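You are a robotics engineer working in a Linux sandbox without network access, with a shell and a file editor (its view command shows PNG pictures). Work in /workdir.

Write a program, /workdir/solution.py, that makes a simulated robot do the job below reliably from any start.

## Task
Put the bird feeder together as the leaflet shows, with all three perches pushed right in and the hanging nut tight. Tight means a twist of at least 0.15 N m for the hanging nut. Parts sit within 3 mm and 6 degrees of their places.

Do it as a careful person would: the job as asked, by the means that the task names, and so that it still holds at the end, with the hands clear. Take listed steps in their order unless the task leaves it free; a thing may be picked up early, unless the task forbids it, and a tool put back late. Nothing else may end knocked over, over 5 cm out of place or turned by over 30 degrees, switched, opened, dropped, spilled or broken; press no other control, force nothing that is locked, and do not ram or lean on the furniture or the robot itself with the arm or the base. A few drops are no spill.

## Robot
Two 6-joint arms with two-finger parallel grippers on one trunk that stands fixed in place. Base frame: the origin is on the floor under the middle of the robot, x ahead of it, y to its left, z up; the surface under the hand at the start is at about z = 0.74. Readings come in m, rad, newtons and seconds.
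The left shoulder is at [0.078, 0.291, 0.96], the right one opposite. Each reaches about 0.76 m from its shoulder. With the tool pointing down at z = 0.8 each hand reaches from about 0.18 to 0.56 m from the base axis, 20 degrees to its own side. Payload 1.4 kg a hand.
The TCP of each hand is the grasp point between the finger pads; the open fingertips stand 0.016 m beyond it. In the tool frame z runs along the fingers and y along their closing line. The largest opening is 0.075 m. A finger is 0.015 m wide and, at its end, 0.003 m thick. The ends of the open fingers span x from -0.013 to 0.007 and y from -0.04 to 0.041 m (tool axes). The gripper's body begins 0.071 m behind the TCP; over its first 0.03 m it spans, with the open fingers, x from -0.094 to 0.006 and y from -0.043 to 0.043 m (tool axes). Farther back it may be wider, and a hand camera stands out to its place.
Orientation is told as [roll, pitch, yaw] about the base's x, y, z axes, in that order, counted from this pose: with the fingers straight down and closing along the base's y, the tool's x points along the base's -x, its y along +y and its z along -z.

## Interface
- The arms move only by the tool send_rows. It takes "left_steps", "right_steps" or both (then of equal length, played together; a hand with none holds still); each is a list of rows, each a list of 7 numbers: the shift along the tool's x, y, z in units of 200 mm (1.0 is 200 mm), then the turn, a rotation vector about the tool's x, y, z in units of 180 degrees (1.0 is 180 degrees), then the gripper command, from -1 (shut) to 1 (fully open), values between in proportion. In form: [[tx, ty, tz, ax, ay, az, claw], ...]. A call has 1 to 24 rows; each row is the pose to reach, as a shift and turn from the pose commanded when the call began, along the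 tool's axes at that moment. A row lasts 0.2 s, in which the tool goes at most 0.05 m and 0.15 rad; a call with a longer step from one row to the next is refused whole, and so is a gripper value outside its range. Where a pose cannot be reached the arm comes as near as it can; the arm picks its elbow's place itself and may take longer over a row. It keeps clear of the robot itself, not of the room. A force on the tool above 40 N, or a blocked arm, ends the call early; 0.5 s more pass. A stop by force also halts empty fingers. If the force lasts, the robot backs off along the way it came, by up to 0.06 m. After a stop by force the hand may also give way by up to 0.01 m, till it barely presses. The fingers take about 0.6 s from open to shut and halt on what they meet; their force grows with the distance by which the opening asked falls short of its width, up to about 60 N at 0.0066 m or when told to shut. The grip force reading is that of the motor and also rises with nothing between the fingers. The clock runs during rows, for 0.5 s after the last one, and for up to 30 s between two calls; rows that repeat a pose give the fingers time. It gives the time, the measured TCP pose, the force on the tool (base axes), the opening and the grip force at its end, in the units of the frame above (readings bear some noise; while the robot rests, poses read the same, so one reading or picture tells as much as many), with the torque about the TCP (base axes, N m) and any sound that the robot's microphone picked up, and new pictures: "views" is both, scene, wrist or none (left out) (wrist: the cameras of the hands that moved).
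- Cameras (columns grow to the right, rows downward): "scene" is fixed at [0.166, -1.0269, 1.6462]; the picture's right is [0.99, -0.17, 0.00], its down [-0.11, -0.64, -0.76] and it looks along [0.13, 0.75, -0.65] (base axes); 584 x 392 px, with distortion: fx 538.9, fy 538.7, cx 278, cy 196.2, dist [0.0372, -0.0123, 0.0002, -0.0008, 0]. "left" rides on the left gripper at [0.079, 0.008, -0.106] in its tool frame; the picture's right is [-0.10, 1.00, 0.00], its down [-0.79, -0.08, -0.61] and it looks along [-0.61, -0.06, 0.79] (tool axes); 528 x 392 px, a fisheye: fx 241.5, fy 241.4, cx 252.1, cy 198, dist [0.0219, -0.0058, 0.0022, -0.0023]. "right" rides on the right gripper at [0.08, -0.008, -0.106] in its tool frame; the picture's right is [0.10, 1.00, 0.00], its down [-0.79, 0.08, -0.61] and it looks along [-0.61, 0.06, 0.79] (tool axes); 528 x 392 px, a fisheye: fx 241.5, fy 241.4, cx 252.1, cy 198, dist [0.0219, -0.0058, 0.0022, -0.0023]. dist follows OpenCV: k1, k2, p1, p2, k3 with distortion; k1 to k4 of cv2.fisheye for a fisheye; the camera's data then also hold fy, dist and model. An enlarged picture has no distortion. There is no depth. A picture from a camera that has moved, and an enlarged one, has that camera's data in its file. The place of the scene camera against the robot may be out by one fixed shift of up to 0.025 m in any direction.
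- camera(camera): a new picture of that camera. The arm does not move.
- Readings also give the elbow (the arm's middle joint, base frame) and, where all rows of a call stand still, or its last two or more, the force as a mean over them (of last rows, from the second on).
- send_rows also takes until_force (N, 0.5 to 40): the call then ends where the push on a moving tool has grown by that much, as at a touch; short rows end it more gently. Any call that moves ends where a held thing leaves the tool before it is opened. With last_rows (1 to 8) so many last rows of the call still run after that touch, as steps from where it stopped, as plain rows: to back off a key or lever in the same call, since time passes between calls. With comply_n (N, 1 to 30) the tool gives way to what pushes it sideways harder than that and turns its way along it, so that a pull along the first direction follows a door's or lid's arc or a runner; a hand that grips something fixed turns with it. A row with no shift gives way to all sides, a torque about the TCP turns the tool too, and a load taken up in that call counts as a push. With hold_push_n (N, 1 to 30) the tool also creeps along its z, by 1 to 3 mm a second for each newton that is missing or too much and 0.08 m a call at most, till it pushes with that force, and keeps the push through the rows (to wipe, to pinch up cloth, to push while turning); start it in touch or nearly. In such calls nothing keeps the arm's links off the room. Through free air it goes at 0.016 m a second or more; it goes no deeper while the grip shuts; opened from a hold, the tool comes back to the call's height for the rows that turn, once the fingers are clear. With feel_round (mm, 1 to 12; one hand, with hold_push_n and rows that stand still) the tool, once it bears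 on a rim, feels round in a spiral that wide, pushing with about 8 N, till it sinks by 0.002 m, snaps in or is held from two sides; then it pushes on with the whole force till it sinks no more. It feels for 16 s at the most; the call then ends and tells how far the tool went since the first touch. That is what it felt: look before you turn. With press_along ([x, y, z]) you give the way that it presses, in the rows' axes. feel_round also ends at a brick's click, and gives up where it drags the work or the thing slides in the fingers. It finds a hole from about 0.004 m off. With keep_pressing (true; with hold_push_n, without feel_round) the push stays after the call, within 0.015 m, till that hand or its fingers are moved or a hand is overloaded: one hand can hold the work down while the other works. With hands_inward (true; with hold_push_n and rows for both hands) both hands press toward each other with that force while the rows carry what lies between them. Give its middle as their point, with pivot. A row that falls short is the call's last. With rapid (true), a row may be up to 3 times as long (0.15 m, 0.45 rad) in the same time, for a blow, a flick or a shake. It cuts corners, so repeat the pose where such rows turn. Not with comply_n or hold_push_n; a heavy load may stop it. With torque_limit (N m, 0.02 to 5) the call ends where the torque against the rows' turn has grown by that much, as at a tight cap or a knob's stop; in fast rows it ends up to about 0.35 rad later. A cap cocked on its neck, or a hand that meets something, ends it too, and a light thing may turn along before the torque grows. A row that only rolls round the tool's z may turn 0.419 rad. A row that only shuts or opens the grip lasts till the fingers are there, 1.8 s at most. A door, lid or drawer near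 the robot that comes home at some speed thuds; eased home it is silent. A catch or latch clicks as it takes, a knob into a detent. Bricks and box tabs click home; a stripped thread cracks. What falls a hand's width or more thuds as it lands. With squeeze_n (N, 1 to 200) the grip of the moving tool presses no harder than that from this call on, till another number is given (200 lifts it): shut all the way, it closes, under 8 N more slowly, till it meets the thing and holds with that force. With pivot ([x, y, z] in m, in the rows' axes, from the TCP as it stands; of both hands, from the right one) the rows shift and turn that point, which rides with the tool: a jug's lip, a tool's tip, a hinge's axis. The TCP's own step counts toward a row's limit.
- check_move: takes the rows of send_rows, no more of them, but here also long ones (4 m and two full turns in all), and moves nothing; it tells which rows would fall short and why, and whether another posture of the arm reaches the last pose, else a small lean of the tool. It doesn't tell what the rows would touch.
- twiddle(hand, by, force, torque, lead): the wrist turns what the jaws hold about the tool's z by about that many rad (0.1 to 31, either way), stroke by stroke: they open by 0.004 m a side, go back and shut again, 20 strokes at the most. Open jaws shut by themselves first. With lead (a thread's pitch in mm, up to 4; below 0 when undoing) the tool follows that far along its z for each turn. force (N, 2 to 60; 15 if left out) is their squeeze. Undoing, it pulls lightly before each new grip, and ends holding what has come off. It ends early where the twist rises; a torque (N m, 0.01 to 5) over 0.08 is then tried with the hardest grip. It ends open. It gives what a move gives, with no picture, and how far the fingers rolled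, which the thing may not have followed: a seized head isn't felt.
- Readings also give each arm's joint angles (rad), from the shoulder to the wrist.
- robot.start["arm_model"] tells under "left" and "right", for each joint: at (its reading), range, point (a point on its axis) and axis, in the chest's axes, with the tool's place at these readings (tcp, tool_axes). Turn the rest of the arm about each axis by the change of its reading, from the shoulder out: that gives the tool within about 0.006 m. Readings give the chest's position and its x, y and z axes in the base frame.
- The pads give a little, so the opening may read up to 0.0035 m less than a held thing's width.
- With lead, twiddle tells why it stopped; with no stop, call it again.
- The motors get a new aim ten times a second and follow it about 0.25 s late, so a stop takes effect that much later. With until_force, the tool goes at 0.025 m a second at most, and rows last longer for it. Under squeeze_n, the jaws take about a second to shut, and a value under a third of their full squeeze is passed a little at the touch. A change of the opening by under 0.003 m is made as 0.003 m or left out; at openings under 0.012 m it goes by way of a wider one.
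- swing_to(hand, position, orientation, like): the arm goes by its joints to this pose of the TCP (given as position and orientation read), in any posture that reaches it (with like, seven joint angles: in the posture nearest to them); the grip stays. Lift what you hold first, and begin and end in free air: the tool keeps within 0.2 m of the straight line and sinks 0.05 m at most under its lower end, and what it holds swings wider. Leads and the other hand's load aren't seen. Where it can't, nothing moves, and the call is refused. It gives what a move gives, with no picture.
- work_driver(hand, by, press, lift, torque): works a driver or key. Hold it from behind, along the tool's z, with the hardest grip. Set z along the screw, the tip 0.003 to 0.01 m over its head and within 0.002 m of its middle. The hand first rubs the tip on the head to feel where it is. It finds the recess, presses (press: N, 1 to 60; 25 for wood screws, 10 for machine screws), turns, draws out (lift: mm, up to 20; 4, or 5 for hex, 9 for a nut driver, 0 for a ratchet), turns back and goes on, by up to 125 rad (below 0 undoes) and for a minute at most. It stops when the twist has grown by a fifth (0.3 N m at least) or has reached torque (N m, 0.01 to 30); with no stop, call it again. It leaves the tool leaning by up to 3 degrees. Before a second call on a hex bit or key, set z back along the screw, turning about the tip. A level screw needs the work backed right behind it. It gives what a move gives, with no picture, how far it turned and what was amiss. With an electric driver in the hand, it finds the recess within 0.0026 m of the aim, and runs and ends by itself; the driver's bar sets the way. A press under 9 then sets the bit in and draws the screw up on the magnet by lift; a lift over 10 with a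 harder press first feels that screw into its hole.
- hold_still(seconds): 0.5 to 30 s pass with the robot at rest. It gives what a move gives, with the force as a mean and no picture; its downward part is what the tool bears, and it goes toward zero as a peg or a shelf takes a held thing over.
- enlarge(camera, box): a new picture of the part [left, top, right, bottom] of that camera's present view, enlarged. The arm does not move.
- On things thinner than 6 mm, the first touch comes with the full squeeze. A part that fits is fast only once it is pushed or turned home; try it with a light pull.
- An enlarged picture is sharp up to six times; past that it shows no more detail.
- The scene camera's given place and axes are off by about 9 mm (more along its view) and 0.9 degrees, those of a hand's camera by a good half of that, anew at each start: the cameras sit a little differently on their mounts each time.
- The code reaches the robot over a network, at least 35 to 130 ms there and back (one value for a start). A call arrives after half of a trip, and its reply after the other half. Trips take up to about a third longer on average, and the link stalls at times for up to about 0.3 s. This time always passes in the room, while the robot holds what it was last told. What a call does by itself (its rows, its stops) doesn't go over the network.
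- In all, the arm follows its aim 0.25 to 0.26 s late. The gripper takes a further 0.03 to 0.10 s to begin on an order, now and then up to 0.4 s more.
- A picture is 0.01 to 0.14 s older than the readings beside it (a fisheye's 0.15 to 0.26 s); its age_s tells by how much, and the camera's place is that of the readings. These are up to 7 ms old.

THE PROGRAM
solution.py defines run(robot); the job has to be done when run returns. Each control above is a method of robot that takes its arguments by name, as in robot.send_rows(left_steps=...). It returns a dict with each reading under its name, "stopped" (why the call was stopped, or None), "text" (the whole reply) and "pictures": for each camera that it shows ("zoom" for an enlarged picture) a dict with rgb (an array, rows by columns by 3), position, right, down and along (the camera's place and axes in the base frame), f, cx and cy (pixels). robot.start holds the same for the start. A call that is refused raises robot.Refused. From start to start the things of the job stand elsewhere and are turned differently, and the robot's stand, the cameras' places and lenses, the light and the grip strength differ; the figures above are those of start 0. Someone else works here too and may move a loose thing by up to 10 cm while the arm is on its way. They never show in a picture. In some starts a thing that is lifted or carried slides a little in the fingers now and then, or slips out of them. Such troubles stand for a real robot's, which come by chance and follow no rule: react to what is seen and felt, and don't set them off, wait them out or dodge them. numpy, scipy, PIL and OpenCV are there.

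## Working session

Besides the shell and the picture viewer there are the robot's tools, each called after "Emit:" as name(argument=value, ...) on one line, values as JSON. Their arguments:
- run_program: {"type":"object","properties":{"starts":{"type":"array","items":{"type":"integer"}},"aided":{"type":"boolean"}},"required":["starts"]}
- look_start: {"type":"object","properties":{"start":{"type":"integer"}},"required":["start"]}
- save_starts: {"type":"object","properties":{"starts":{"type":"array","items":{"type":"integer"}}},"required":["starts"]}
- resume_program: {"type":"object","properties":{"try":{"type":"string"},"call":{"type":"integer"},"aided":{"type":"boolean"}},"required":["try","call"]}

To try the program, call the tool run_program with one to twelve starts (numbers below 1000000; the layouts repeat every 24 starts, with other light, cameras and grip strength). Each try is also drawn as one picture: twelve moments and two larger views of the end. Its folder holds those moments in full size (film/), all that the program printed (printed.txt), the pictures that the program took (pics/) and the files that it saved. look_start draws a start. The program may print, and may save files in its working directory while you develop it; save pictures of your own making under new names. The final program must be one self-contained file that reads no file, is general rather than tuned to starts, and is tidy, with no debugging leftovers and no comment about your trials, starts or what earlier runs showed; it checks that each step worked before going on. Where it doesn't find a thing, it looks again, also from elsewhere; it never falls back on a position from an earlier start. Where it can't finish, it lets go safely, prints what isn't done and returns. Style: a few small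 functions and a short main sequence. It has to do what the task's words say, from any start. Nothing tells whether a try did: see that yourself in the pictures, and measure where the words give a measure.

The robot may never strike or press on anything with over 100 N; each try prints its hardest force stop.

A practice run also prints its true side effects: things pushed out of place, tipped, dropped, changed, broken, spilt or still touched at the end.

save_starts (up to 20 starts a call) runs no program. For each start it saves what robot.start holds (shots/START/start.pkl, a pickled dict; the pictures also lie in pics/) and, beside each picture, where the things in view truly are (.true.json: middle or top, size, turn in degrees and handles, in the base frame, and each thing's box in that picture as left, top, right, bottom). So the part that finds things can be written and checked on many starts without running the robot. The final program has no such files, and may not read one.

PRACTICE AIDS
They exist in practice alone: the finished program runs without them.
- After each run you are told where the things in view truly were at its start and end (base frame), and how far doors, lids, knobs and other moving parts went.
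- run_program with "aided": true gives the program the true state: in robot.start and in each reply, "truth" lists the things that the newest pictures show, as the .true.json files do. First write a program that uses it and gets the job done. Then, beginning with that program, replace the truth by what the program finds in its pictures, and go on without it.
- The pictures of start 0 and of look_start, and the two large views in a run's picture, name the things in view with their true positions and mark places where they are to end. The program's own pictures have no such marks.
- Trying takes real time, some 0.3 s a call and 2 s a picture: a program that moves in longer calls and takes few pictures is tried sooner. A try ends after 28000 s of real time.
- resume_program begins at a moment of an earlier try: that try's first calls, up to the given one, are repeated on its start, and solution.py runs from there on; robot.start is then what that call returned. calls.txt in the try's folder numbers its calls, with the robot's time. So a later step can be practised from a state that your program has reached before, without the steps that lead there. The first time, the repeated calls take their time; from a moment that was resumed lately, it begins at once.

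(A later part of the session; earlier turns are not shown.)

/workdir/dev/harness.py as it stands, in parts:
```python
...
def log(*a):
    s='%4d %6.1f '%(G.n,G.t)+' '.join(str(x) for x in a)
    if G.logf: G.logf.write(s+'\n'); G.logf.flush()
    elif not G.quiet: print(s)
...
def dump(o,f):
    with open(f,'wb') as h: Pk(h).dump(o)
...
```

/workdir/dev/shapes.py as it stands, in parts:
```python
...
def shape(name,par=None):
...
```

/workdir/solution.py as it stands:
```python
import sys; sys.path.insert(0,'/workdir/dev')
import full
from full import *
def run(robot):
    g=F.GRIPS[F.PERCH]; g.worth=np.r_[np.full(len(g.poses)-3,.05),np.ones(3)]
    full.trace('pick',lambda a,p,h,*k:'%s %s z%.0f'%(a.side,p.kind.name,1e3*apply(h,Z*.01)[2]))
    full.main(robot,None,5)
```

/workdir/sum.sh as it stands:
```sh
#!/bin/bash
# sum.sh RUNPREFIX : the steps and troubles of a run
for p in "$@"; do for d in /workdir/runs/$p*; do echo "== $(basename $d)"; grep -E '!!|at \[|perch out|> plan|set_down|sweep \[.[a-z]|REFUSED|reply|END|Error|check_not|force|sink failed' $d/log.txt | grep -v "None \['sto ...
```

Emit:
run_program(starts=[223,207,208,216,205,215], aided=true)

```text
start 223: the program ran to its end; ended at 773 s after 452 calls; force stops 0; side effects: none; picture: runs/103_start223/film.png
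truly, at the start (base frame, m): feeder dish middle [0.468, -0.047, 0.84], turned 101.0 degrees; seed cone middle [0.43, 0.069, 0.762], turned -3.0 degrees; port collar middle [0.388, 0.165, 0.778], turned -107.0 degrees; perch middle [0.47, -0.25, 0.763], turned -90.0 degrees; perch middle [0.47, -0.31, 0.763], turned -90.0 degrees; perch middle [0.471, -0.37, 0.763], turned -90.0 degrees; seed tube middle [0.563, 0.142, 0.791], turned 158.0 degrees; feeder roof middle [0.633, -0.025, 0.765], turned -82.0 degrees; hanging nut middle [0.575, -0.397, 0.758], turned -134.0 degrees; bird feeder parts board middle [0.538, -0.08, 0.751], turned -90.0 degrees
truly, at the end (base frame, m): feeder dish middle [0.432, -0.086, 0.84], turned 23.0 degrees; seed cone middle [0.432, -0.087, 0.776], turned -109.0 degrees; port collar middle [0.438, -0.079, 0.792], turned 142.0 degrees; perch middle [0.474, -0.032, 0.785], turned 142.0 degrees; perch middle [0.458, -0.149, 0.785], turned 23.0 degrees; perch middle [0.367, -0.077, 0.785], turned -100.0 degrees; seed tube middle [0.563, 0.142, 0.791], turned 158.0 degrees; feeder roof middle [0.634, -0.025, 0.765], turned -82.0 degrees; hanging nut middle [0.575, -0.397, 0.758], turned -134.0 degrees; bird feeder parts board middle [0.538, -0.08, 0.751], turned -90.0 degrees
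118 trouble: the dish slipped out

start 207: the program ran to its end; ended at 760 s after 404 calls; force stops 0; side effects: none; picture: runs/103_start207/film.png
truly, at the start (base frame, m): feeder dish middle [0.308, 0.05, 0.84], turned -149.0 degrees; seed cone middle [0.349, 0.195, 0.762], turned 143.0 degrees; port collar middle [0.255, 0.396, 0.778], turned -104.0 degrees; perch middle [0.261, -0.15, 0.763], turned -90.0 degrees; perch middle [0.261, -0.21, 0.763], turned -90.0 degrees; perch middle [0.262, -0.27, 0.763], turned -90.0 degrees; seed tube middle [0.377, 0.405, 0.791], turned 144.0 degrees; feeder roof middle [0.38, -0.227, 0.765], turned -166.0 degrees; hanging nut middle [0.42, -0.37, 0.758], turned 162.0 degrees; sponge middle [0.485, -0.655, 0.896]; coffee bean beaker middle [0.34, -0.75, 0.92], turned 90.0 degrees; bird feeder parts board middle [0.328, 0.02, 0.751], turned -90.0 degrees; bird feeder leaflet middle [0.653, -0.009, 0.873], turned -79.0 degrees
truly, at the end (base frame, m): feeder dish middle [0.313, 0.183, 0.84], turned -67.0 degrees; seed cone middle [0.314, 0.183, 0.776], turned -112.0 degrees; port collar middle [0.314, 0.191, 0.792], turned 173.0 degrees; perch middle [0.251, 0.156, 0.785], turned -68.0 degrees; perch middle [0.367, 0.142, 0.785], turned 57.0 degrees; perch middle [0.321, 0.249, 0.785], turned 174.0 degrees; seed tube middle [0.377, 0.405, 0.791], turned 144.0 degrees; feeder roof middle [0.38, -0.227, 0.765], turned -166.0 degrees; hanging nut middle [0.42, -0.369, 0.758], turned 162.0 degrees; sponge middle [0.485, -0.655, 0.896]; bird feeder parts board middle [0.328, 0.02, 0.751], turned -90.0 degrees; coffee bean beaker middle [0.34, -0.75, 0.92], turned 90.0 degrees
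248 trouble: the left arm did not get there
261 trouble: the left arm did not get there

start 208: the program ran to its end; ended at 1381 s after 915 calls; force stops 0; side effects: none; picture: runs/103_start208/film.png
truly, at the start (base frame, m): feeder dish middle [0.252, 0.068, 0.84], turned -42.0 degrees; seed cone middle [0.244, 0.321, 0.762], turned 158.0 degrees; port collar middle [0.449, 0.221, 0.778], turned 99.0 degrees; perch middle [0.263, -0.094, 0.763], turned -90.0 degrees; perch middle [0.263, -0.154, 0.763], turned -90.0 degrees; perch middle [0.262, -0.214, 0.763], turned -90.0 degrees; seed tube middle [0.381, 0.42, 0.791], turned -155.0 degrees; feeder roof middle [0.447, -0.11, 0.765], turned 99.0 degrees; hanging nut middle [0.294, -0.253, 0.758], turned -88.0 degrees; bird feeder parts board middle [0.333, 0.076, 0.751], turned -90.0 degrees; bird feeder leaflet middle [0.645, 0.135, 0.873], turned -96.0 degrees
truly, at the end (base frame, m): feeder dish middle [0.372, 0.173, 0.84], turned -90.0 degrees; port collar middle [0.376, 0.166, 0.792], turned 30.0 degrees; perch middle [0.407, 0.232, 0.784], turned 148.0 degrees; perch middle [0.303, 0.173, 0.784], turned -86.0 degrees; perch middle [0.405, 0.115, 0.785], turned 28.0 degrees; seed tube middle [0.381, 0.42, 0.791], turned -155.0 degrees; feeder roof middle [0.447, -0.11, 0.765], turned 99.0 degrees; hanging nut middle [0.294, -0.252, 0.758], turned -88.0 degrees; sponge middle [0.485, -0.605, 0.896]; bird feeder parts board middle [0.333, 0.076, 0.751], turned -90.0 degrees; coffee bean beaker middle [0.34, -0.7, 0.92], turned 90.0 degrees; bird feeder leaflet middle [0.645, 0.135, 0.873], turned -96.0 degrees
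140 trouble: the collar slipped out
210 trouble: lost the perch
381 trouble: the dish slipped out
496 trouble: the perch does not go in
651 trouble: the perch does not go in

start 216: the program ran to its end; ended at 619 s after 372 calls; force stops 0; side effects: none; picture: runs/103_start216/film.png
truly, at the start (base frame, m): feeder dish middle [0.334, 0.093, 0.84], turned 38.0 degrees; seed cone middle [0.229, -0.104, 0.762], turned -49.0 degrees; port collar middle [0.272, 0.285, 0.778], turned 141.0 degrees; perch middle [0.317, -0.204, 0.763], turned -89.0 degrees; perch middle [0.318, -0.264, 0.763], turned -89.0 degrees; perch middle [0.319, -0.324, 0.763], turned -89.0 degrees; seed tube middle [0.397, 0.308, 0.791], turned 46.0 degrees; feeder roof middle [0.456, -0.24, 0.765], turned -60.0 degrees; hanging nut middle [0.481, -0.41, 0.758], turned 156.0 degrees; bird feeder parts board middle [0.381, -0.033, 0.751], turned -89.0 degrees; bird feeder leaflet middle [0.717, 0.027, 0.873], turned -84.0 degrees
truly, at the end (base frame, m): feeder dish middle [0.285, -0.099, 0.84], turned -114.0 degrees; seed cone middle [0.285, -0.098, 0.776], turned -174.0 degrees; port collar middle [0.277, -0.095, 0.792], turned -114.0 degrees; perch middle [0.224, -0.07, 0.785], turned -118.0 degrees; perch middle [0.34, -0.058, 0.785], turned 130.0 degrees; perch middle [0.292, -0.165, 0.785], turned 7.0 degrees; seed tube middle [0.397, 0.308, 0.791], turned 46.0 degrees; feeder roof middle [0.456, -0.24, 0.765], turned -60.0 degrees; hanging nut middle [0.481, -0.41, 0.758], turned 156.0 degrees; bird feeder parts board middle [0.381, -0.033, 0.751], turned -89.0 degrees

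start 205: the program ran to its end; ended at 695 s after 441 calls; force stops 0; side effects: none; picture: runs/103_start205/film.png
truly, at the start (base frame, m): feeder dish middle [0.483, -0.054, 0.84], turned 81.0 degrees; seed cone middle [0.358, 0.017, 0.762], turned 94.0 degrees; port collar middle [0.509, 0.14, 0.778], turned 49.0 degrees; perch middle [0.422, -0.223, 0.763], turned -90.0 degrees; perch middle [0.422, -0.283, 0.763], turned -90.0 degrees; perch middle [0.422, -0.343, 0.763], turned -90.0 degrees; seed tube middle [0.519, 0.337, 0.791], turned 134.0 degrees; feeder roof middle [0.654, -0.381, 0.765], turned 87.0 degrees; hanging nut middle [0.509, -0.455, 0.758], turned 135.0 degrees; bird feeder parts board middle [0.489, -0.052, 0.751], turned -90.0 degrees
truly, at the end (base frame, m): feeder dish middle [0.395, -0.11, 0.84], turned 100.0 degrees; seed cone middle [0.395, -0.11, 0.776], turned 59.0 degrees; port collar middle [0.403, -0.109, 0.792], turned 100.0 degrees; perch middle [0.371, -0.175, 0.785], turned -19.0 degrees; perch middle [0.461, -0.1, 0.785], turned 90.0 degrees; perch middle [0.351, -0.06, 0.785], turned -138.0 degrees; seed tube middle [0.519, 0.337, 0.791], turned 134.0 degrees; feeder roof middle [0.654, -0.381, 0.765], turned 87.0 degrees; hanging nut middle [0.508, -0.455, 0.758], turned 135.0 degrees; bird feeder parts board middle [0.489, -0.052, 0.751], turned -90.0 degrees
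109 trouble: the cone is not as it was

start 215: the program ran to its end; ended at 588 s after 389 calls; force stops 0; side effects: none; picture: runs/103_start215/film.png
truly, at the start (base frame, m): feeder dish middle [0.499, -0.073, 0.84], turned 88.0 degrees; seed cone middle [0.388, 0.226, 0.762], turned 97.0 degrees; port collar middle [0.531, 0.145, 0.778], turned -156.0 degrees; perch middle [0.421, -0.215, 0.763], turned -90.0 degrees; perch middle [0.421, -0.275, 0.763], turned -90.0 degrees; perch middle [0.421, -0.335, 0.763], turned -90.0 degrees; seed tube middle [0.356, 0.112, 0.791], turned 63.0 degrees; feeder roof middle [0.59, -0.286, 0.765], turned 31.0 degrees; hanging nut middle [0.592, -0.423, 0.758], turned -65.0 degrees; bird feeder parts board middle [0.49, -0.045, 0.751], turned -90.0 degrees
truly, at the end (base frame, m): feeder dish middle [0.399, -0.092, 0.84], turned 102.0 degrees; seed cone middle [0.399, -0.092, 0.776], turned 56.0 degrees; port collar middle [0.407, -0.091, 0.792], turned 102.0 degrees; perch middle [0.465, -0.078, 0.785], turned 102.0 degrees; perch middle [0.379, -0.157, 0.785], turned -14.0 degrees; perch middle [0.354, -0.042, 0.785], turned -138.0 degrees; seed tube middle [0.356, 0.112, 0.791], turned 63.0 degrees; feeder roof middle [0.59, -0.286, 0.765], turned 31.0 degrees; hanging nut middle [0.592, -0.423, 0.758], turned -65.0 degrees; bird feeder parts board middle [0.49, -0.045, 0.751], turned -90.0 degrees
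```

```bash
cd /workdir; cp keep/v3.py solution.py; N=70 W=170 ./sum.sh 103_start207 103_start208; grep -h "> pick" runs/103_*/log.txt | grep perch | cut -c1-80
```

```text
== 103_start207
6  > sweep ['dish']
54  !! has_moved False [ 0.5 0.1 -0.9] joints [ 3. 7. 5. -8. 9. -1.]
58  > sweep ['roof', 'collar', 'cone', 'tube', 'perch', 'perch', 'perch', 'nut']
85  > plan cone left 0.41 1s
126  > plan collar left 0.45 0s
181  > set_down left perch [[0.09, 1.0, 0.0], [0.24, 0.25, 0.76]]
192  > plan perch left 0.22 329s
226  !! tenon False n 8 median 0.99 [0.77 1.13]
234  perch out 0.4
243  > plan perch left 0.01 194s
248  reply send_rows None ["left hand out of reach, approached as far as the arm can: row 1 (row 1: the arm would meet the robot's body; short by 0.008 m and 0.017 rad)"]
248  !! trouble: the left arm did not get there
248  at [('attempt', 2185), ('do_step', 2176), ('fit_perch', 1935), ('pick', 1612), ('grasp', 1596), ('settle', 925), ('follow', 885), ('<genexpr>', 885), ('send', 846)]
256  > plan perch left 0.01 149s
261  reply send_rows None ["left hand out of reach, approached as far as the arm can: row 3 (row 3: the arm would meet the robot's body; short by 0.004 m and 0.0 rad)"]
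261  !! trouble: the left arm did not get there
261  at [('attempt', 2185), ('do_step', 2176), ('fit_perch', 1935), ('pick', 1612), ('grasp', 1596), ('settle', 925), ('follow', 885), ('<genexpr>', 885), ('send', 846)]
269  > plan perch right 0.01 151s
301  !! tenon False n 29 median 1.32 [0.92 1.47]
308  perch out 0.6
328  > set_down left dish [[0.0, 0.0, 1.0], [0.32, 0.19, 0.75]]
351  > set_down right perch [[-0.06, -1.0, 0.0], [0.25, -0.01, 0.76]]
361  > plan perch left 0.03 152s
392  !! tenon False n 40 median 1.00 [0.92 1.06]
399  perch out 0.5
404  END 1698s {'send_rows': (226, 623), 'enlarge': (163, 147), 'camera': (15, 13)} cpu 751
 404  760.3    truth [('dish', 0.0, 0, 0), ('cone', 1.0, 13, 0), ('coll', 8.1, 13, 0), ('perc', 67.6, 27, 94), ('perc', 67.8, 25, 94), ('perc', 66.5, 26, 94)]
== 103_start208
6  > sweep ['dish']
58  !! has_moved False [ 0.3 1. -0.7] joints [-9. -2. 4. 0. -0. -7.]
62  > sweep ['roof', 'collar', 'cone', 'tube', 'perch', 'perch', 'perch', 'nut']
89  > plan cone left 0.41 0s
128  > plan collar left 0.66 0s
140  reply send_rows stopped in row 6 (left hand): the held thing left the tool; the commanded pose is now the measured one ['stopped in row 6 (left hand): the held thing
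140  !! trouble: the collar slipped out
140  at [('attempt', 2185), ('do_step', 2176), ('stack', 2020), ('pick', 1614), ('settle', 925), ('follow', 885), ('<genexpr>', 885), ('send', 844)]
148  > sweep ['collar']
156  > plan collar left 0.66 0s
200  > plan perch right 0.01 297s
210  !! trouble: lost the perch
210  at [('attempt', 2185), ('do_step', 2176), ('fit_perch', 1935), ('pick', 1616)]
211  > set_down right perch [[-1.0, 0.0, 0.0], [0.29, -0.09, 0.76]]
236  > set_down left perch [[0.19, 0.98, 0.0], [0.43, 0.26, 0.76]]
248  > plan perch left 0.29 274s
275  !! tenon False n 20 median 0.48 [0.22 1.02]
283  perch out 0.4
302  > set_down left dish [[0.0, 0.0, 1.0], [0.39, 0.09, 0.75]]
313  > plan perch right 0.01 179s
351  !! tenon False n 32 median 0.88 [0.47 1.02]
359  perch out 0.0
380  > set_down left dish [[0.0, 0.0, 1.0], [0.38, 0.23, 0.75]]
381  reply send_rows stopped in row 14 (left hand): the held thing left the tool; the commanded pose is now the measured one ['stopped in row 14 (left hand): the held thi
381  !! trouble: the dish slipped out
381  at [('attempt', 2185), ('do_step', 2176), ('fit_perch', 1934), ('prepare', 1815), ('arrange', 1757), ('set_down', 1706), ('travel', 1045), ('try_travel', 1055), ('fo
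386  > sweep ['dish']
388  > plan perch right 0.01 83s
422  !! tenon True n 32 median -0.43 [-0.45 -0.34]
443  !! tenon True n 32 median -0.44 [-0.46 -0.35]
458  !! tenon True n 32 median -0.43 [-0.46 -0.32]
478  !! tenon True n 32 median -0.42 [-0.45 -0.31]
495  !! tenon True n 32 median -0.42 [-0.45 -0.32]
496  !! trouble: the perch does not go in
496  at [('attempt', 2185), ('do_step', 2176), ('fit_perch', 1942), ('enter', 1885)]
499  > set_down right perch [[-1.0, 0.01, -0.0], [0.29, -0.21, 0.76]]
514  > plan perch right 0.01 87s
552  !! tenon True n 32 median -0.49 [-0.51 -0.41]
572  !! tenon True n 32 median -0.49 [-0.5 -0.39]
589  !! tenon True n 32 median -0.45 [-0.49 -0.32]
612  sink failed
615  sink failed
621  sink failed
627  !! tenon True n 32 median -0.48 [-0.5 -0.4]
645  sink failed
650  !! tenon True n 32 median -0.46 [-0.48 -0.36]
651  !! trouble: the perch does not go in
651  at [('attempt', 2185), ('do_step', 2176), ('fit_perch', 1942), ('enter', 1885)]
653  > set_down right perch [[-1.0, 0.01, 0.0], [0.29, -0.21, 0.76]]
668  > plan perch right 0.01 79s
700  !! tenon True n 32 median -0.44 [-0.46 -0.43]
725  sink failed
728  sink failed
736  sink failed
742  sink failed
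749  sink failed
754  sink failed
760  sink failed
764  sink failed
777  sink failed
780  sink failed
786  sink failed
793  sink failed
799  sink failed
803  sink failed
808  sink failed
813  sink failed
836  sink failed
839  sink failed
844  sink failed
 915 1381.3    truth [('dish', 0.0, 0, 0), ('cone', 1.0, 13, 0), ('coll', 8.1, 13, 0), ('perc', 68.6, 26, 94), ('perc', 69.0, 25, 94), ('perc', 66.7, 26, 93)]
 254  400.8 > pick right perch z44
 310  478.4 > pick right perch z44
 392  622.4 > pick right perch z44
 172  256.4 > pick left perch z49
 192  329.0 > pick left perch z44
 243  392.7 > pick left perch z49
 256  441.6 > pick left perch z49
 269  491.1 > pick right perch z50
 341  641.8 > pick right perch z49
 361  690.0 > pick left perch z50
 200  319.8 > pick right perch z49
 227  379.6 > pick left perch z48
 248  452.1 > pick left perch z44
 313  563.3 > pick right perch z50
 388  711.6 > pick right perch z49
 514  873.0 > pick right perch z50
 668 1077.2 > pick right perch z50
 215  327.7 > pick right perch z44
 264  398.6 > pick right perch z44
 338  516.6 > pick right perch z44
 170  263.6 > pick right perch z44
 245  409.5 > pick right perch z44
 316  538.0 > pick right perch z44
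 270  466.8 > pick right perch z44
 341  602.0 > pick right perch z44
 412  716.7 > pick right perch z44
```

```bash
cd /workdir; awk '$1>=381 && $1<=470' runs/103_start208/log.txt | grep -v "None \['stops so far" | cut -c1-190 | head -120; ls runs/103_start208 | head -30
```

```text
 381  708.4   reply send_rows stopped in row 14 (left hand): the held thing left the tool; the commanded pose is now the measured one ['stopped in row 14 (left hand): the held thing left the
 381  708.4 !! trouble: the dish slipped out
 381  708.4    at [('attempt', 2185), ('do_step', 2176), ('fit_perch', 1934), ('prepare', 1815), ('arrange', 1757), ('set_down', 1706), ('travel', 1045), ('try_travel', 1055), ('follow', 885
 383  711.6 see R roof ok agree 0.70 chi 2.4 size 157 vs 0.63 [ 0.3  2.  -0.6  0.1  0.   0. ] 0.2s
 384  711.6 see L tube ok agree 0.89 chi 4.2 size 80 [-0.9  2.4 -0.3  0.3  0.2  0.1] 0.2s
 385  711.6 see R perch ok agree 0.95 chi 1.4 size 111 vs 0.94 [ 0.1  1.   0.1 -0.  -0.   0.1] 0.2s
 386  711.6 see R nut ok agree 0.83 chi 1.7 size 81 vs 0.82 [ 0.2  1.1 -0.2 -0.3 -0.1  0.2] 0.6s
 386  711.6 > sweep ['dish']
 387  711.6 > try_place left dish [0.36 0.22]
 388  711.6 see L dish ok agree 0.82 chi 7.7 size 174 vs 0.82 [  8.4 -48.8  -0.3  -0.    0.   -2. ] 1.6s
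 388  711.6 > make_room perch
 388  711.6 > plan perch right 0.01 83s
 388  711.6 > pick right perch z49
 388  711.6 > grasp right perch
 391  748.1 see R perch ok agree 0.95 chi 10.1 size 200 [-0.4  2.1 -0.7  0.9  1.1  1. ] 0.2s
 393  749.9 see R perch ok agree 0.95 chi 0.4 size 200 [ 0.2 -0.  -0.3  0.   0.1  0.1] 0.2s
 396  754.6    grip r 0.0104 [0.8, 0.6, -0.5]
 398  756.4 see R perch ok agree 0.89 chi 0.3 size 188 [ 0.9  0.   0.2 -0.   0.2 -0.2] 0.2s
 401  763.7 see R collar NO agree 0.49 chi 0.7 size 185 [-0.6  0.2 -0.9 -0.2  0.2  0.1] 0.5s
 402  763.7 see R collar NO agree 0.47 chi 0.4 size 147 [-0.7  0.2 -0.9 -0.2  0.2  0.2] 0.5s
 402  763.7       ERR rel [-0.3  1.3 -0.7] collar [-0.3 -0.1 13.7 -0.1  0.1 -0.2] doubt 1.70
 403  763.7 see R dish ok agree 0.79 chi 1.5 size 200 [-0.9  0.  -0.1  0.1  0.2 -0.1] 0.4s
 403  763.7       ERR rel [-0.   0.4 -0.3] collar [-0.3 -0.1 13.7 -0.1  0.1 -0.2] doubt 1.03
 405  771.9 > enter 
 407  772.9 see R perch ok agree 0.95 chi 0.2 size 200 [-0.  -0.1  0.2 -0.1  0.  -0.2] 0.2s
 407  772.9       ERR rel [-2.1  2.7  0.4] collar [-0.3 -0.1 13.7 -0.1  0.1 -0.2] doubt 1.20
 408  772.9 see R collar NO agree 0.00 chi 2.9 size 200 [-1.5  1.4  0.1  0.   0.   0.1] 0.2s
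 408  772.9       ERR rel [-2.1  2.7  0.4] collar [-0.3 -0.1 13.7 -0.1  0.1 -0.2] doubt 1.20
 409  772.9 see R dish NO agree 0.00 chi 0.1 size 200 [-0.1 -0.2 -0.3 -0.   0.   0. ] 0.2s
 409  772.9       ERR rel [-2.1  2.7  0.4] collar [-0.3 -0.1 13.7 -0.1  0.1 -0.2] doubt 1.20
 410  775.5 > watch_across 
 413  782.0 see L collar ok agree 0.63 chi 1.3 size 87 [ 0.3 -0.7 -2.2  0.   0.   0.2] 0.4s
 413  782.0       ERR rel [-2.2  1.9  0.4] collar [-0.3 -0.1 13.7 -0.1  0.1 -0.1] doubt 1.20
 414  782.0 see L dish ok agree 0.89 chi 1.9 size 200 [0.  0.2 0.6 0.2 0.2 0. ] 0.3s
 414  782.0       ERR rel [-2.3  2.   0.4] collar [-0.2 -0.1 13.6 -0.1  0.1 -0.2] doubt 1.19
 415  782.0 see L perch ok agree 0.90 chi 5.6 size 168 [ 1.6 -1.7  0.4 -0.2 -0.3 -1. ] 0.1s
 415  782.0       ERR rel [-1.1  0.3  0.8] collar [-0.3 -0.1 13.6 -0.1  0.1 -0.1] doubt 0.86
 417  785.1    sink from [-0.3  0.4 51.3  0.2 -0.3  0.7] doubt 0.91
 418  786.1    sink want 45.3 [-0.   0.1 47.4  0.  -0.   0.1] [-0.8, -2.9, 0.9]
 419  787.6    sink want 39.3 [-0.   1.7 35.   0.1  1.   0.3] [-0.2, -1.9, 1.6]
 420  789.2    sink want 32.0 [-0.   2.2 29.4 -0.2  0.2  0.1] [-1.7, -4.9, 0.1]
 421  789.2 see R perch ok agree 0.95 chi 0.1 size 200 [ 0.2 -0.  -0.2 -0.2  0.1 -0.1] 0.2s
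 421  789.2       ERR rel [-0.6  1.3  1.1] collar [-0.3 -0.1 13.6 -0.1  0.1 -0.1] doubt 1.06
 422  789.2 !! tenon True n 32 median -0.43 [-0.45 -0.34]
 425  792.8 see R perch ok agree 0.96 chi 0.0 size 171 [-0.7 -0.2  0.6  0.4  0.   0.5] 0.2s
 425  792.8       ERR rel [0.6 0.1 1.8] collar [-0.3 -0.1 13.6 -0.1  0.1 -0.1] doubt 4.64
 426  792.8 see R collar NO agree 0.00 chi 2.8 size 169 [ 5.1 -5.2 -1.8 -0.4 -0.2 -0.8] 0.3s
 426  792.8       ERR rel [0.6 0.1 1.8] collar [-0.3 -0.1 13.6 -0.1  0.1 -0.1] doubt 4.64
 427  792.8 see R dish NO agree 0.00 chi 2.9 size 199 [-3.5  5.9  4.1  0.7 -0.2  0.6] 0.2s
 427  792.8       ERR rel [0.7 0.1 1.8] collar [-0.3 -0.1 13.6 -0.1  0.1 -0.1] doubt 4.63
 428  792.8 see L perch ok agree 0.95 chi 0.7 size 138 [-1.6  0.8 -0.   0.4  0.2 -0.3] 0.2s
 428  792.8       ERR rel [-1.1  0.9  1.5] collar [-0.3 -0.1 13.6 -0.1  0.1 -0.1] doubt 1.47
 429  792.8 see L collar ok agree 0.59 chi 0.7 size 89 [-0.   0.5 -0.5 -0.1  0.   0.5] 0.4s
 429  792.8       ERR rel [-1.1  0.5  1.6] collar [-0.2 -0.1 13.6 -0.1  0.1 -0.1] doubt 1.26
 430  792.8 see L dish ok agree 0.90 chi 1.1 size 200 [-0.2 -0.2  0.4  0.   0.   0.1] 0.3s
 430  792.8       ERR rel [-1.   0.6  1.5] collar [-0.3 -0.1 13.6 -0.1  0.1 -0.1] doubt 1.23
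 431  796.8 > watch_across 
 433  797.9 see L collar ok agree 0.60 chi 0.4 size 87 [-0.4 -0.  -0.7 -0.1  0.3  0.4] 0.4s
 433  797.9       ERR rel [-1.   0.6  1.5] collar [-0.3 -0.1 13.6 -0.1  0.1 -0.1] doubt 1.23
 434  797.9 see L dish ok agree 0.89 chi 4.2 size 200 [ 0.8 -0.1  1.   0.1 -0.3 -0.1] 0.3s
 434  797.9       ERR rel [-1.   0.5  1.5] collar [-0.2 -0.1 13.6 -0.1  0.1 -0.1] doubt 1.23
 435  797.9 see L perch ok agree 0.92 chi 0.4 size 168 [-0.  -0.1  0.5  0.3 -0.1 -0.2] 0.2s
 435  797.9       ERR rel [-1.   0.5  1.7] collar [-0.2 -0.1 13.6 -0.1  0.1 -0.1] doubt 0.97
 439  803.0    sink from [-0.3  0.2 50.7 -0.3 -0.2  0.4] doubt 0.98
 440  803.9    sink want 44.7 [ 0.  -0.2 45.8 -0.1 -0.3 -0.1] [0.0, -1.8, 0.8]
 441  804.9    sink want 38.7 [-0.   0.  33.8  0.   0.6 -0.1] [-1.0, -3.6, 0.1]
 442  804.9 see R perch ok agree 0.95 chi 0.4 size 200 [ 0.6  0.2 -0.7 -0.4  0.1 -0.3] 0.2s
 442  804.9       ERR rel [-3.2  2.1  0.6] collar [-0.2 -0.1 13.6 -0.1  0.1 -0.1] doubt 1.06
 443  804.9 !! tenon True n 32 median -0.44 [-0.46 -0.35]
 446  807.9 see R perch ok agree 0.94 chi 0.0 size 171 [-0.6 -0.1  0.6  0.5 -0.   0.5] 0.2s
 446  807.9       ERR rel [-0.1 -0.1  2.2] collar [-0.2 -0.1 13.6 -0.1  0.1 -0.1] doubt 4.64
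 447  807.9 see R collar NO agree 0.00 chi 1.6 size 167 [ 4.  -3.8 -1.  -0.3 -0.1 -0.6] 0.2s
 447  807.9       ERR rel [-0.1 -0.1  2.2] collar [-0.2 -0.1 13.6 -0.1  0.1 -0.1] doubt 4.64
 448  807.9 see R dish NO agree 0.00 chi 1.5 size 199 [ 3.6  2.3  5.3  0.9 -0.5 -0.4] 0.2s
 448  807.9       ERR rel [-0.1 -0.2  2.2] collar [-0.2 -0.1 13.6 -0.1  0.1 -0.1] doubt 4.63
 449  807.9 see L perch ok agree 0.97 chi 0.4 size 140 [-0.6  0.5 -0.3  0.5  0.2 -0.3] 0.2s
 449  807.9       ERR rel [-0.9  0.2  1.6] collar [-0.2 -0.1 13.6 -0.1  0.1 -0.1] doubt 1.43
 450  807.9 see L collar ok agree 0.63 chi 0.9 size 90 [-0.   0.2 -0.8 -0.   0.1  0.2] 0.4s
 450  807.9       ERR rel [-0.9  0.2  1.8] collar [-0.2 -0.1 13.6 -0.1  0.1 -0.1] doubt 1.24
 451  807.9 see L dish ok agree 0.88 chi 0.5 size 200 [-0.1 -0.2  0.2 -0.  -0.  -0. ] 0.3s
 451  807.9       ERR rel [-0.9  0.3  1.7] collar [-0.2 -0.1 13.6 -0.1  0.1 -0.1] doubt 1.22
 454  812.9    sink from [ 0.1  0.6 52.8 -0.4  1.9 -0.3] doubt 1.17
 455  814.7    sink want 46.8 [ 0.  -1.9 45.3 -0.1  0.6 -0.5] [-0.8, -2.4, 0.4]
 456  815.7    sink want 40.8 [ 0.  -0.7 33.9  0.   1.  -0.3] [-0.5, -2.8, 1.3]
 457  815.7 see R perch ok agree 0.96 chi 0.2 size 200 [ 0.4  0.1 -0.5 -0.3 -0.1 -0.2] 0.2s
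 457  815.7       ERR rel [-2.5  2.3  0.6] collar [-0.2 -0.1 13.6 -0.1  0.1 -0.1] doubt 1.14
 458  815.7 !! tenon True n 32 median -0.43 [-0.46 -0.32]
 461  818.7 see R perch ok agree 0.97 chi 0.0 size 170 [-0.4 -0.   0.4  0.4  0.   0.4] 0.1s
 461  818.7       ERR rel [ 0.5 -0.1  1.2] collar [-0.2 -0.1 13.6 -0.1  0.1 -0.1] doubt 4.80
 462  818.7 see R collar NO agree 0.00 chi 2.8 size 165 [-6.4  3.6 -0.9 -0.   0.4  0.9] 0.3s
 462  818.7       ERR rel [ 0.5 -0.1  1.2] collar [-0.2 -0.1 13.6 -0.1  0.1 -0.1] doubt 4.80
 463  818.7 see R dish NO agree 0.00 chi 1.0 size 199 [ 3.7  1.1  4.   0.7 -0.4 -0.5] 0.2s
 463  818.7       ERR rel [ 0.5 -0.1  1.2] collar [-0.2 -0.1 13.6 -0.1  0.1 -0.1] doubt 4.80
 464  818.7 see L perch ok agree 0.98 chi 0.3 size 137 [-0.9  0.5 -0.2  0.3  0.1 -0.2] 0.1s
 464  818.7       ERR rel [-0.5  0.3  0.8] collar [-0.2 -0.1 13.6 -0.1  0.1 -0.1] doubt 1.48
 465  818.7 see L collar ok agree 0.62 chi 0.8 size 90 [ 0.1  0.5 -0.6 -0.1  0.  -0. ] 0.3s
 465  818.7       ERR rel [-0.6  0.   0.8] collar [-0.2 -0.1 13.6 -0.1  0.1 -0.1] doubt 1.22
 466  818.7 see L dish ok agree 0.88 chi 1.6 size 200 [-0.1 -0.4  0.3 -0.  -0.   0.1] 0.3s
 466  818.7       ERR rel [-0.5  0.2  0.7] collar [-0.2 -0.1 13.6 -0.1  0.1 -0.1] doubt 1.21
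 467  822.5 > watch_across 
 469  823.5 see L collar ok agree 0.56 chi 1.0 size 86 [ 0.5  2.4 -0.2  0.   0.   0.3] 0.4s
 469  823.5       ERR rel [-1.5  0.2  0.7] collar [-0.2 -0.1 13.6 -0.1  0.1 -0.1] doubt 1.21
 470  823.5 see L dish ok agree 0.90 chi 1.9 size 200 [ 0.2 -0.8  1.1 -0.2 -0.1 -0. ] 0.5s
 470  823.5       ERR rel [-1.5  0.2  0.7] collar [-0.3 -0.1 13.6 -0.1  0.1 -0.1] doubt 1.21
calls.txt
ck_end.pkl
ck_s0.pkl
ck_s1.pkl
ck_s2.pkl
ck_s3.pkl
ck_s4.pkl
film
film.png
log.txt
m
pics
printed.txt
sends.pkl
solution.py
tenon_0275.jpg
tenon_0351.jpg
tenon_0422.jpg
tenon_0443.jpg
tenon_0458.jpg
tenon_0478.jpg
tenon_0495.jpg
tenon_0552.jpg
tenon_0572.jpg
tenon_0589.jpg
tenon_0627.jpg
tenon_0650.jpg
tenon_0700.jpg
tenon_0891.jpg
```

```bash
cd /workdir; cat pv.py ov.py | head -40; python3 ov.py 103_start208 4 0.75 401 402 413 414 415 429 433 450 2>&1 | tail -3; python3 - <<'E'
import cv2,numpy as np
a=[cv2.resize(cv2.imread('/workdir/runs/103_start208/tenon_%04d.jpg'%n),(396,396)) for n in (422,552,700,891)]
m=cv2.imread('/workdir/pics/m.png'); b=np.hstack(a); w=max(m.shape[1],b.shape[1])
pad=lambda x:np.pad(x,((0,0),(0,w-x.shape[1]),(0,0)))
cv2.imwrite('/workdir/pics/m2.png',np.vstack([pad(m),pad(b)]))
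E
```

```text
"pv.py RUN cols scale first-last ... : tiles the program's own pictures between call numbers"
import sys,glob,os; sys.path.insert(0,'/workdir/dev')
from harness import tile,cv2
run=glob.glob('/workdir/runs/'+sys.argv[1])[0]; cols,scale=int(sys.argv[2]),float(sys.argv[3]); ims=[]
want=set()
for a in sys.argv[4:]:
    lo,_,hi=a.partition('-'); want|=set(range(int(lo),int(hi or lo)+1))
calls=[l.split() for l in open(run+'/calls.txt')]; calls=[c for c in calls if c and c[0].isdigit() and c[3] in('enlarge','camera')]
pics=sorted((f for f in glob.glob(run+'/pics/*.png') if int(os.path.basename(f).split('_')[0])),key=lambda f:int(os.path.basename(f).split('_')[0]))
print(len(calls),len(pics))
for c,f in zip(calls,pics):
    if int(c[0]) in want:
        im=cv2.imread(f)[...,::-1].copy(); cv2.putText(im,c[0]+' '+c[1]+' p'+os.path.basename(f)[:-9],(3,28),0,1,(255,255,0),2); ims.append(im)
print(len(ims)); tile(ims,cols,scale)
import sys,glob; sys.path.insert(0,'/workdir/dev')
from harness import tile,cv2
run=glob.glob('/workdir/runs/'+sys.argv[1])[0]; cols,scale=int(sys.argv[2]),float(sys.argv[3]); ims=[]
for a in sys.argv[4:]:
    f=f'{run}/m/{int(a):04d}.jpg' if a.isdigit() else (glob.glob(f'{run}/{a}')+glob.glob(f'{run}/{a}.jpg')+glob.glob(f'{run}/pics/{a}.png'))[0]
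    im=cv2.imread(f)[...,::-1].copy()
    if not a.isdigit(): cv2.putText(im,a,(3,18),0,.55,(255,255,0),2)
    ims.append(im)
tile(ims,cols,scale)
```

View /workdir/pics/m2.png

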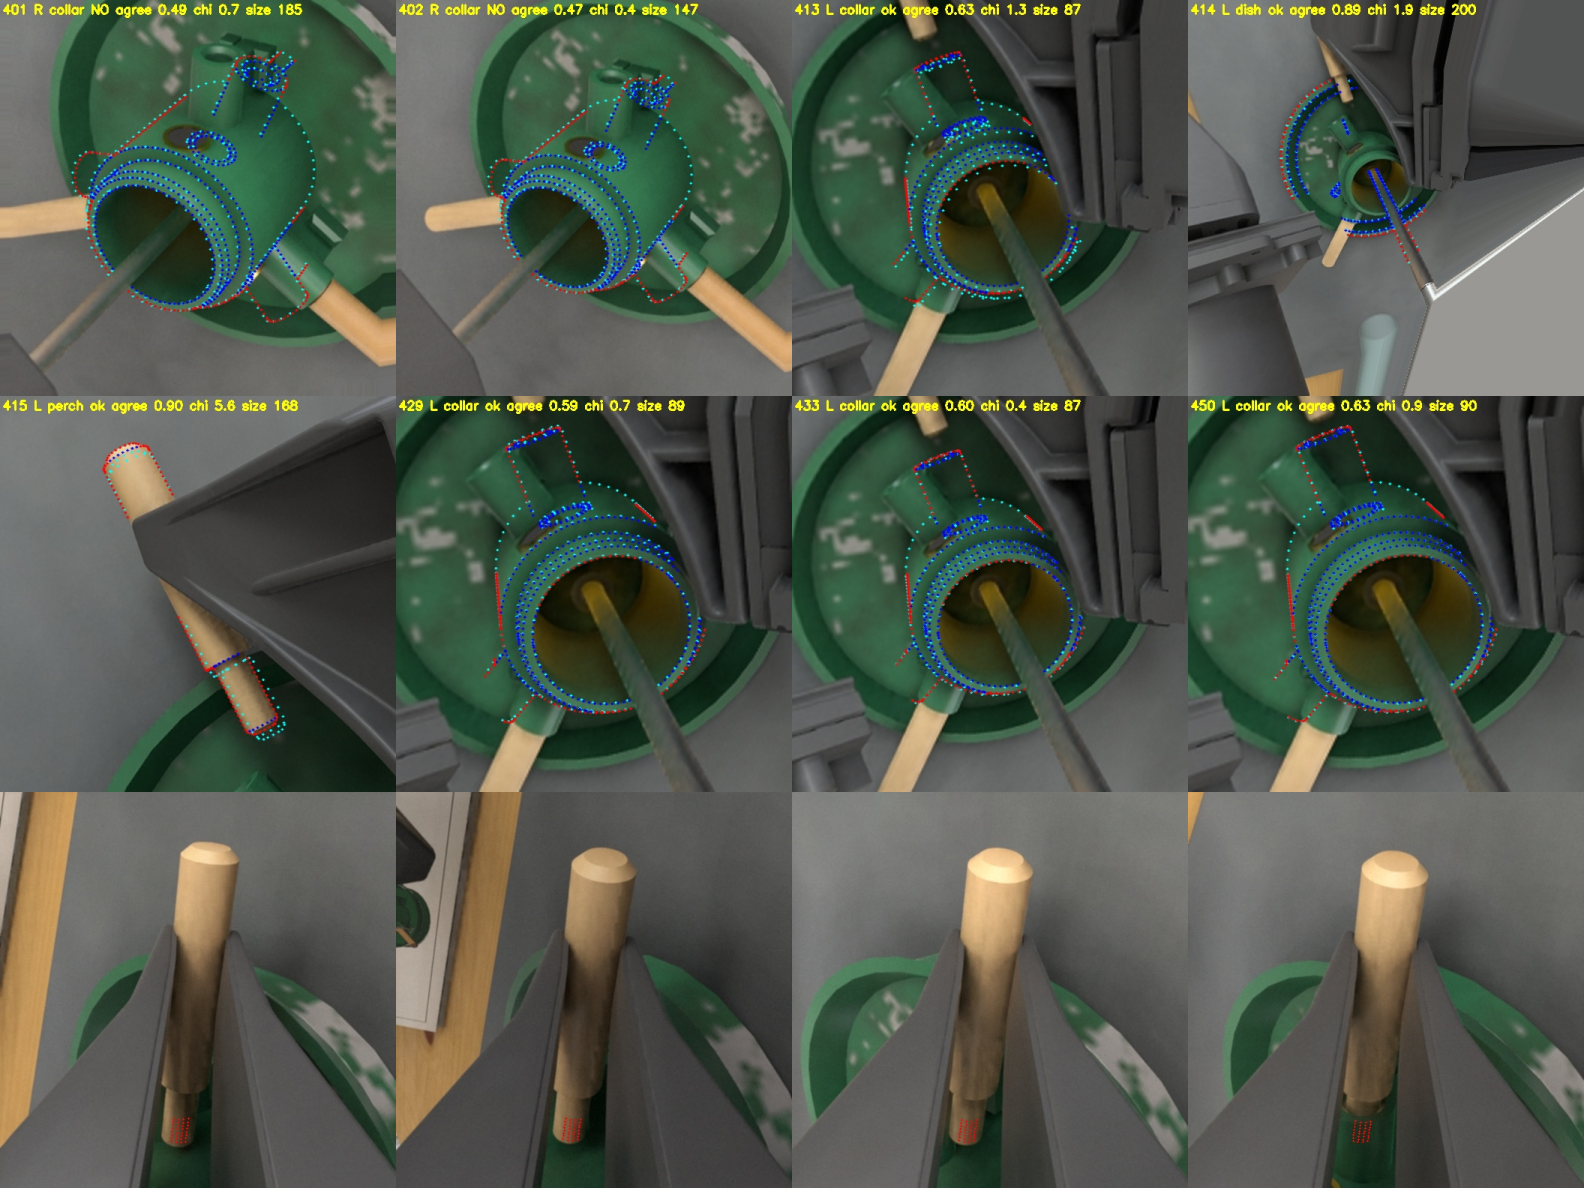

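```bash
cd /workdir; sed -n 1,52p dev/harness.py; sed -n 60,83p dev/harness.py; sed -n 100,140p dev/harness.py; ls runs/103_start208/m | head -6; du -sh runs; ls -d runs/*/m | wc -l; df -h . | tail -1
```

```text
"dev only: logs, checkpoints"
import sys,os,pickle,io,time,traceback,glob,json
import numpy as np, cv2
import feeder as F
from feeder import *
np.set_printoptions(precision=2,suppress=True,linewidth=220)
KINDS={k.name:k for k in (DISH,CONE,COLLAR,PERCH,TUBE,ROOF,NUT,ROD,TIPS,CRADLES,LUGS)}
class G: n=0; t=0; logf=None; bench=None; truth=None; pic=None; last={}; quiet=False
def log(*a):
    s='%4d %6.1f '%(G.n,G.t)+' '.join(str(x) for x in a)
    if G.logf: G.logf.write(s+'\n'); G.logf.flush()
    elif not G.quiet: print(s)
F.log=log
class Spy:
    def __init__(s,robot): s._r=robot; s.start=robot.start; s.Refused=robot.Refused
    def __getattr__(s,name):
        f=getattr(s._r,name)
        def call(**k):
            t0=time.time()
            try: r=f(**k)
            except s._r.Refused as e:
                log('REFUSED',name,str(e)[:300]); raise
            c=G.cost.setdefault(name,[0,0]); c[0]+=1; c[1]+=round(time.time()-t0,1)
            G.n+=1; G.t=r.get('time',G.t); G.reply=r
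            if r.get('truth'): G.truth=r['truth']
            if r.get('pictures'): G.pic={k:v for k,v in list(r['pictures'].values())[0].items() if k!='rgb'}
            txt=r.get('text','')
            extra=[l for l in txt.split('\n') if l and not l.startswith(('time','left_','right_','chest','truth','stops so far')) and 'joints allow' not in l] if name not in('enlarge','camera') else []
            if G.gaps and name=='send_rows': log('   gaps',[(r[h+'_finger_gap'],r[h+'_gripper_force']) for h in('left','right')])
            if r.get('stopped') or (extra and G.verbose): log('  reply',name,r.get('stopped'),extra)
            return r
        return call
G.cost={}; G.verbose=True; G.gaps=False
class Pk(pickle.Pickler):
    def persistent_id(s,o):
        if isinstance(o,F.Kind): return o.name
        if isinstance(o,Spy) or o is getattr(G.bench,'robot',0): return 'robot'
        if isinstance(o,np.ndarray) and o.ndim==3 and o.size>1e5: return 'none'
class Up(pickle.Unpickler):
    def persistent_load(s,k): return s.robot if k=='robot' else None if k=='none' else KINDS[k]
def dump(o,f):
    with open(f,'wb') as h: Pk(h).dump(o)
def undump(f,robot=None):
    u=Up(open(f,'rb')); u.robot=robot; o=u.load(); b=o[0] if isinstance(o,tuple) else o
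    if not hasattr(b,'calibrated'):
        b.calibrated=b.floor==BOARD; b.dice=np.random.default_rng(0)
        for x in b.belief.bodies: x.strayed=False; x.gripped=0; x.shunned=[]
    b.slack=getattr(b,'slack',0.)
    for a in b.arms: a.burden=getattr(a,'burden',0); a.force=np.zeros(3)
    return o
def mark(name,*extra):
    dump((G.bench,G.n,extra),f'ck_{name}.pkl'); log('MARK',name,'call',G.n)
    return im
_fit,_measure=F.fit,F.measure
def fit_(picture,kind,pose,prior,doubt,blockers):
    r=_fit(picture,kind,pose,prior,doubt,blockers); G.fits.append(dict(crop=picture,pose=r[0],info=r[1],agree=r[2],prior=prior,doubt=doubt,hiding=blockers,size=picture.size)); return r
def measure_(arm,part,picture,*a,**k):
    if G.logf: dump((arm.bench,arm.side,arm.belief.bodies.index(part),G.pic,a or tuple(k.values())),f'm/{G.n:04d}.pkl')
    t=time.time(); G.fits=[]; ok=_measure(arm,part,picture,*a,**k); G.last=L=max(G.fits,key=lambda f:f['agree'])
    tw=twist_between(L['prior'],L['pose']); w=both(arm.camera.pose)@tw*np.repeat([1e3,1/DEG],3)
    G.line='%s %s %s agree %.2f chi %.1f size %d'%(arm.side[0].upper(),part.kind.name,'ok' if ok else 'NO',L['agree'],tw@solve(L['doubt'],tw),L['size'])+(' vs %.2f'%min(f['agree'] for f in G.fits))*(len(G.fits)>1)
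    log('see',G.line,w.round(1),'%.1fs'%(time.time()-t))
    G.im=overlay(L['crop'],part.kind,L['pose'],L['hiding'],L['prior'])
    cv2.putText(G.im,'%d %s'%(G.n,G.line),(3,18),0,.55,(255,255,0),2)
    if G.logf: cv2.imwrite(f'm/{G.n:04d}.jpg',G.im[...,::-1])
    return ok
F.fit,F.measure=fit_,measure_
U=np.repeat([1e3,1/DEG],3)
def rel(a,c):
    J=both(c.pose).T@a.seen_from(c); return twist_between(SAME,inv(c.pose)@a.pose)*U, np.sqrt(np.diag(J@a.belief.cov@J.T))*U
def report(b):
    for a in b.arms:
        sd=np.sqrt(np.diag(b.belief.cov))
        log(a.side,'base',a.values[:3]*1e3,'off',a.values[3:9]/DEG,'sd',sd[a.errors][3:9]/DEG,'sag',a.values[9:15]/DEG,'cam',twist_between(a.mount,a.camera.local)*np.repeat([1e3,1/DEG],3),'sd',sd[a.camera.errors]*np.repeat([1e3,1/DEG],3))
    for p in b.parts: log(p.kind.name,p.known,(p.middle*1e3).round(1),'z axis',p.pose[:3,2],'yaw %.1f'%(np.arctan2(p.pose[1,0],p.pose[0,0])/DEG))
    log('board',b.board.round(3).tolist())
    box=[int(max(0,u[0]-w*1.3)),int(max(0,u[1]-w)),int(min(583,u[0]+w*1.3)),int(min(391,u[1]+w))]
    try: snap('scene',name,box)
    except Exception: pass
def load_pic(run,ref):
    for f in sorted(glob.glob(run+'/pics/*.json')):
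        d=json.load(open(f))
        if 'f' in d and all(np.allclose(d[k],ref[k]) for k in ('f','cx','cy','position','age_s')): break
    else: raise KeyError
    d['rgb']=cv2.imread(f[:-4]+'png')[...,::-1].copy(); return Picture(d)
def replay(run,n):
    b,side,i,ref,a=undump(f'{run}/m/{n:04d}.pkl'); arm=getattr(b,side); G.n=n
    if not hasattr(b,'lugs'): b.lugs=Part(b.belief,LUGS,b.dish)
    return b,arm,b.belief.bodies[i],load_pic(run,ref),a
def tile(ims,cols=4,scale=.7,out='/workdir/pics/m.png'):
    ims=[cv2.resize(i,None,fx=scale,fy=scale,interpolation=cv2.INTER_AREA) for i in ims]
    h=max(i.shape[0] for i in ims);w=max(i.shape[1] for i in ims)
    W=np.zeros((h*((len(ims)+cols-1)//cols),w*cols,3),np.uint8)
    for k,i in enumerate(ims): W[k//cols*h:k//cols*h+i.shape[0],k%cols*w:k%cols*w+i.shape[1]]=i
    cv2.imwrite(out,W[...,::-1])
_glide=F.Arm.glide
def glide_(self,goal,*a,**k):
    q0=self.joints; tq=self.joints_for(goal); r=_glide(self,goal,*a,**k)
    if G.moves: log('   glide',self.side[0],'want',((tq-q0)*1e3).round(),'miss',((tq-self.joints)*1e3).round(),'lead',((self.aim-self.joints)*1e3).round(),(twist_between(self.pose,goal)*U).round(1))
    return r
F.Arm.glide=glide_; G.moves=True
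def zoom(arm,P,name,half=44):
    u=arm.lens.pixels(apply(inv(arm.camera.pose),P)); u=np.clip(u,half,arm.lens.size-half-1); snap(arm.side,name,np.r_[u-half,u+half].astype(int).tolist())
0002.jpg
0002.pkl
0005.jpg
0005.pkl
0008.jpg
0008.pkl
17G	runs
155
/dev/vda        252G   19G   64G  23% /
```

```bash
cd /workdir; cat > dev/turnset.py <<'E'
"collects half-above looks at the collar or dish with the collar on"
import sys; sys.path.insert(0,'/workdir/dev')
from harness import *
out=[]
for run in sorted(glob.glob('/workdir/runs/09[0-9]_*')+glob.glob('/workdir/runs/10[23]_*')+glob.glob('/workdir/runs/08[0-9]_*')):
    if not os.path.exists(run+'/log.txt'): continue
    last=''
    for l in open(run+'/log.txt'):
        w=l.split()
        if len(w)>2 and w[2]=='>': last=' '.join(w[3:6])+('' if w[3]!='let_go' else ' '+last)
        if len(w)>7 and w[2]=='see' and w[4] in('collar','dish') and 'let_go' in last and 'set_down' in last and 'dish' in last:
            out.append((run,int(w[0]),w[4],w[5],float(w[7])))
print(len(out)); pickle.dump(out,open('/tmp/turnset.pkl','wb'))
for k in('collar','dish'):
    a=array([o[4] for o in out if o[2]==k]); print(k,len(a),np.percentile(a,[0,5,10,25,50,75,95]))
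print([ (o[0][-12:],)+o[1:] for o in out if o[2]=='collar' and o[4]<.68])
E
python3 dev/turnset.py; grep -h -c "dish slipped" runs/09*/log.txt runs/10[23]*/log.txt 2>/dev/null | sort | uniq -c; grep -l "dish slipped" runs/*/printed.txt | wc -l
```

```text
282
collar 124 [0.54 0.6  0.64 0.71 0.78 0.83 0.86]
dish 158 [0.69 0.74 0.76 0.79 0.83 0.86 0.89]
[('/081_start32', 419, 'collar', 'ok', 0.58), ('095_start152', 319, 'collar', 'ok', 0.67), ('095_start152', 437, 'collar', 'ok', 0.59), ('097_start198', 432, 'collar', 'ok', 0.61), ('097_start204', 505, 'collar', 'ok', 0.66), ('097_start205', 501, 'collar', 'ok', 0.56), ('098_start211', 499, 'collar', 'ok', 0.6), ('098_start212', 445, 'collar', 'ok', 0.6), ('098_start213', 516, 'collar', 'ok', 0.6), ('098_start214', 531, 'collar', 'ok', 0.63), ('098_start214', 581, 'collar', 'ok', 0.66), ('098_start215', 617, 'collar', 'NO', 0.54), ('098_start215', 618, 'collar', 'ok', 0.57), ('098_start216', 508, 'collar', 'ok', 0.66), ('098_start216', 572, 'collar', 'ok', 0.56), ('098_start217', 482, 'collar', 'ok', 0.65), ('098_start220', 441, 'collar', 'ok', 0.61), ('098_start221', 541, 'collar', 'ok', 0.6), ('098_start222', 490, 'collar', 'ok', 0.65)]
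     64 0
      5 1
10
```

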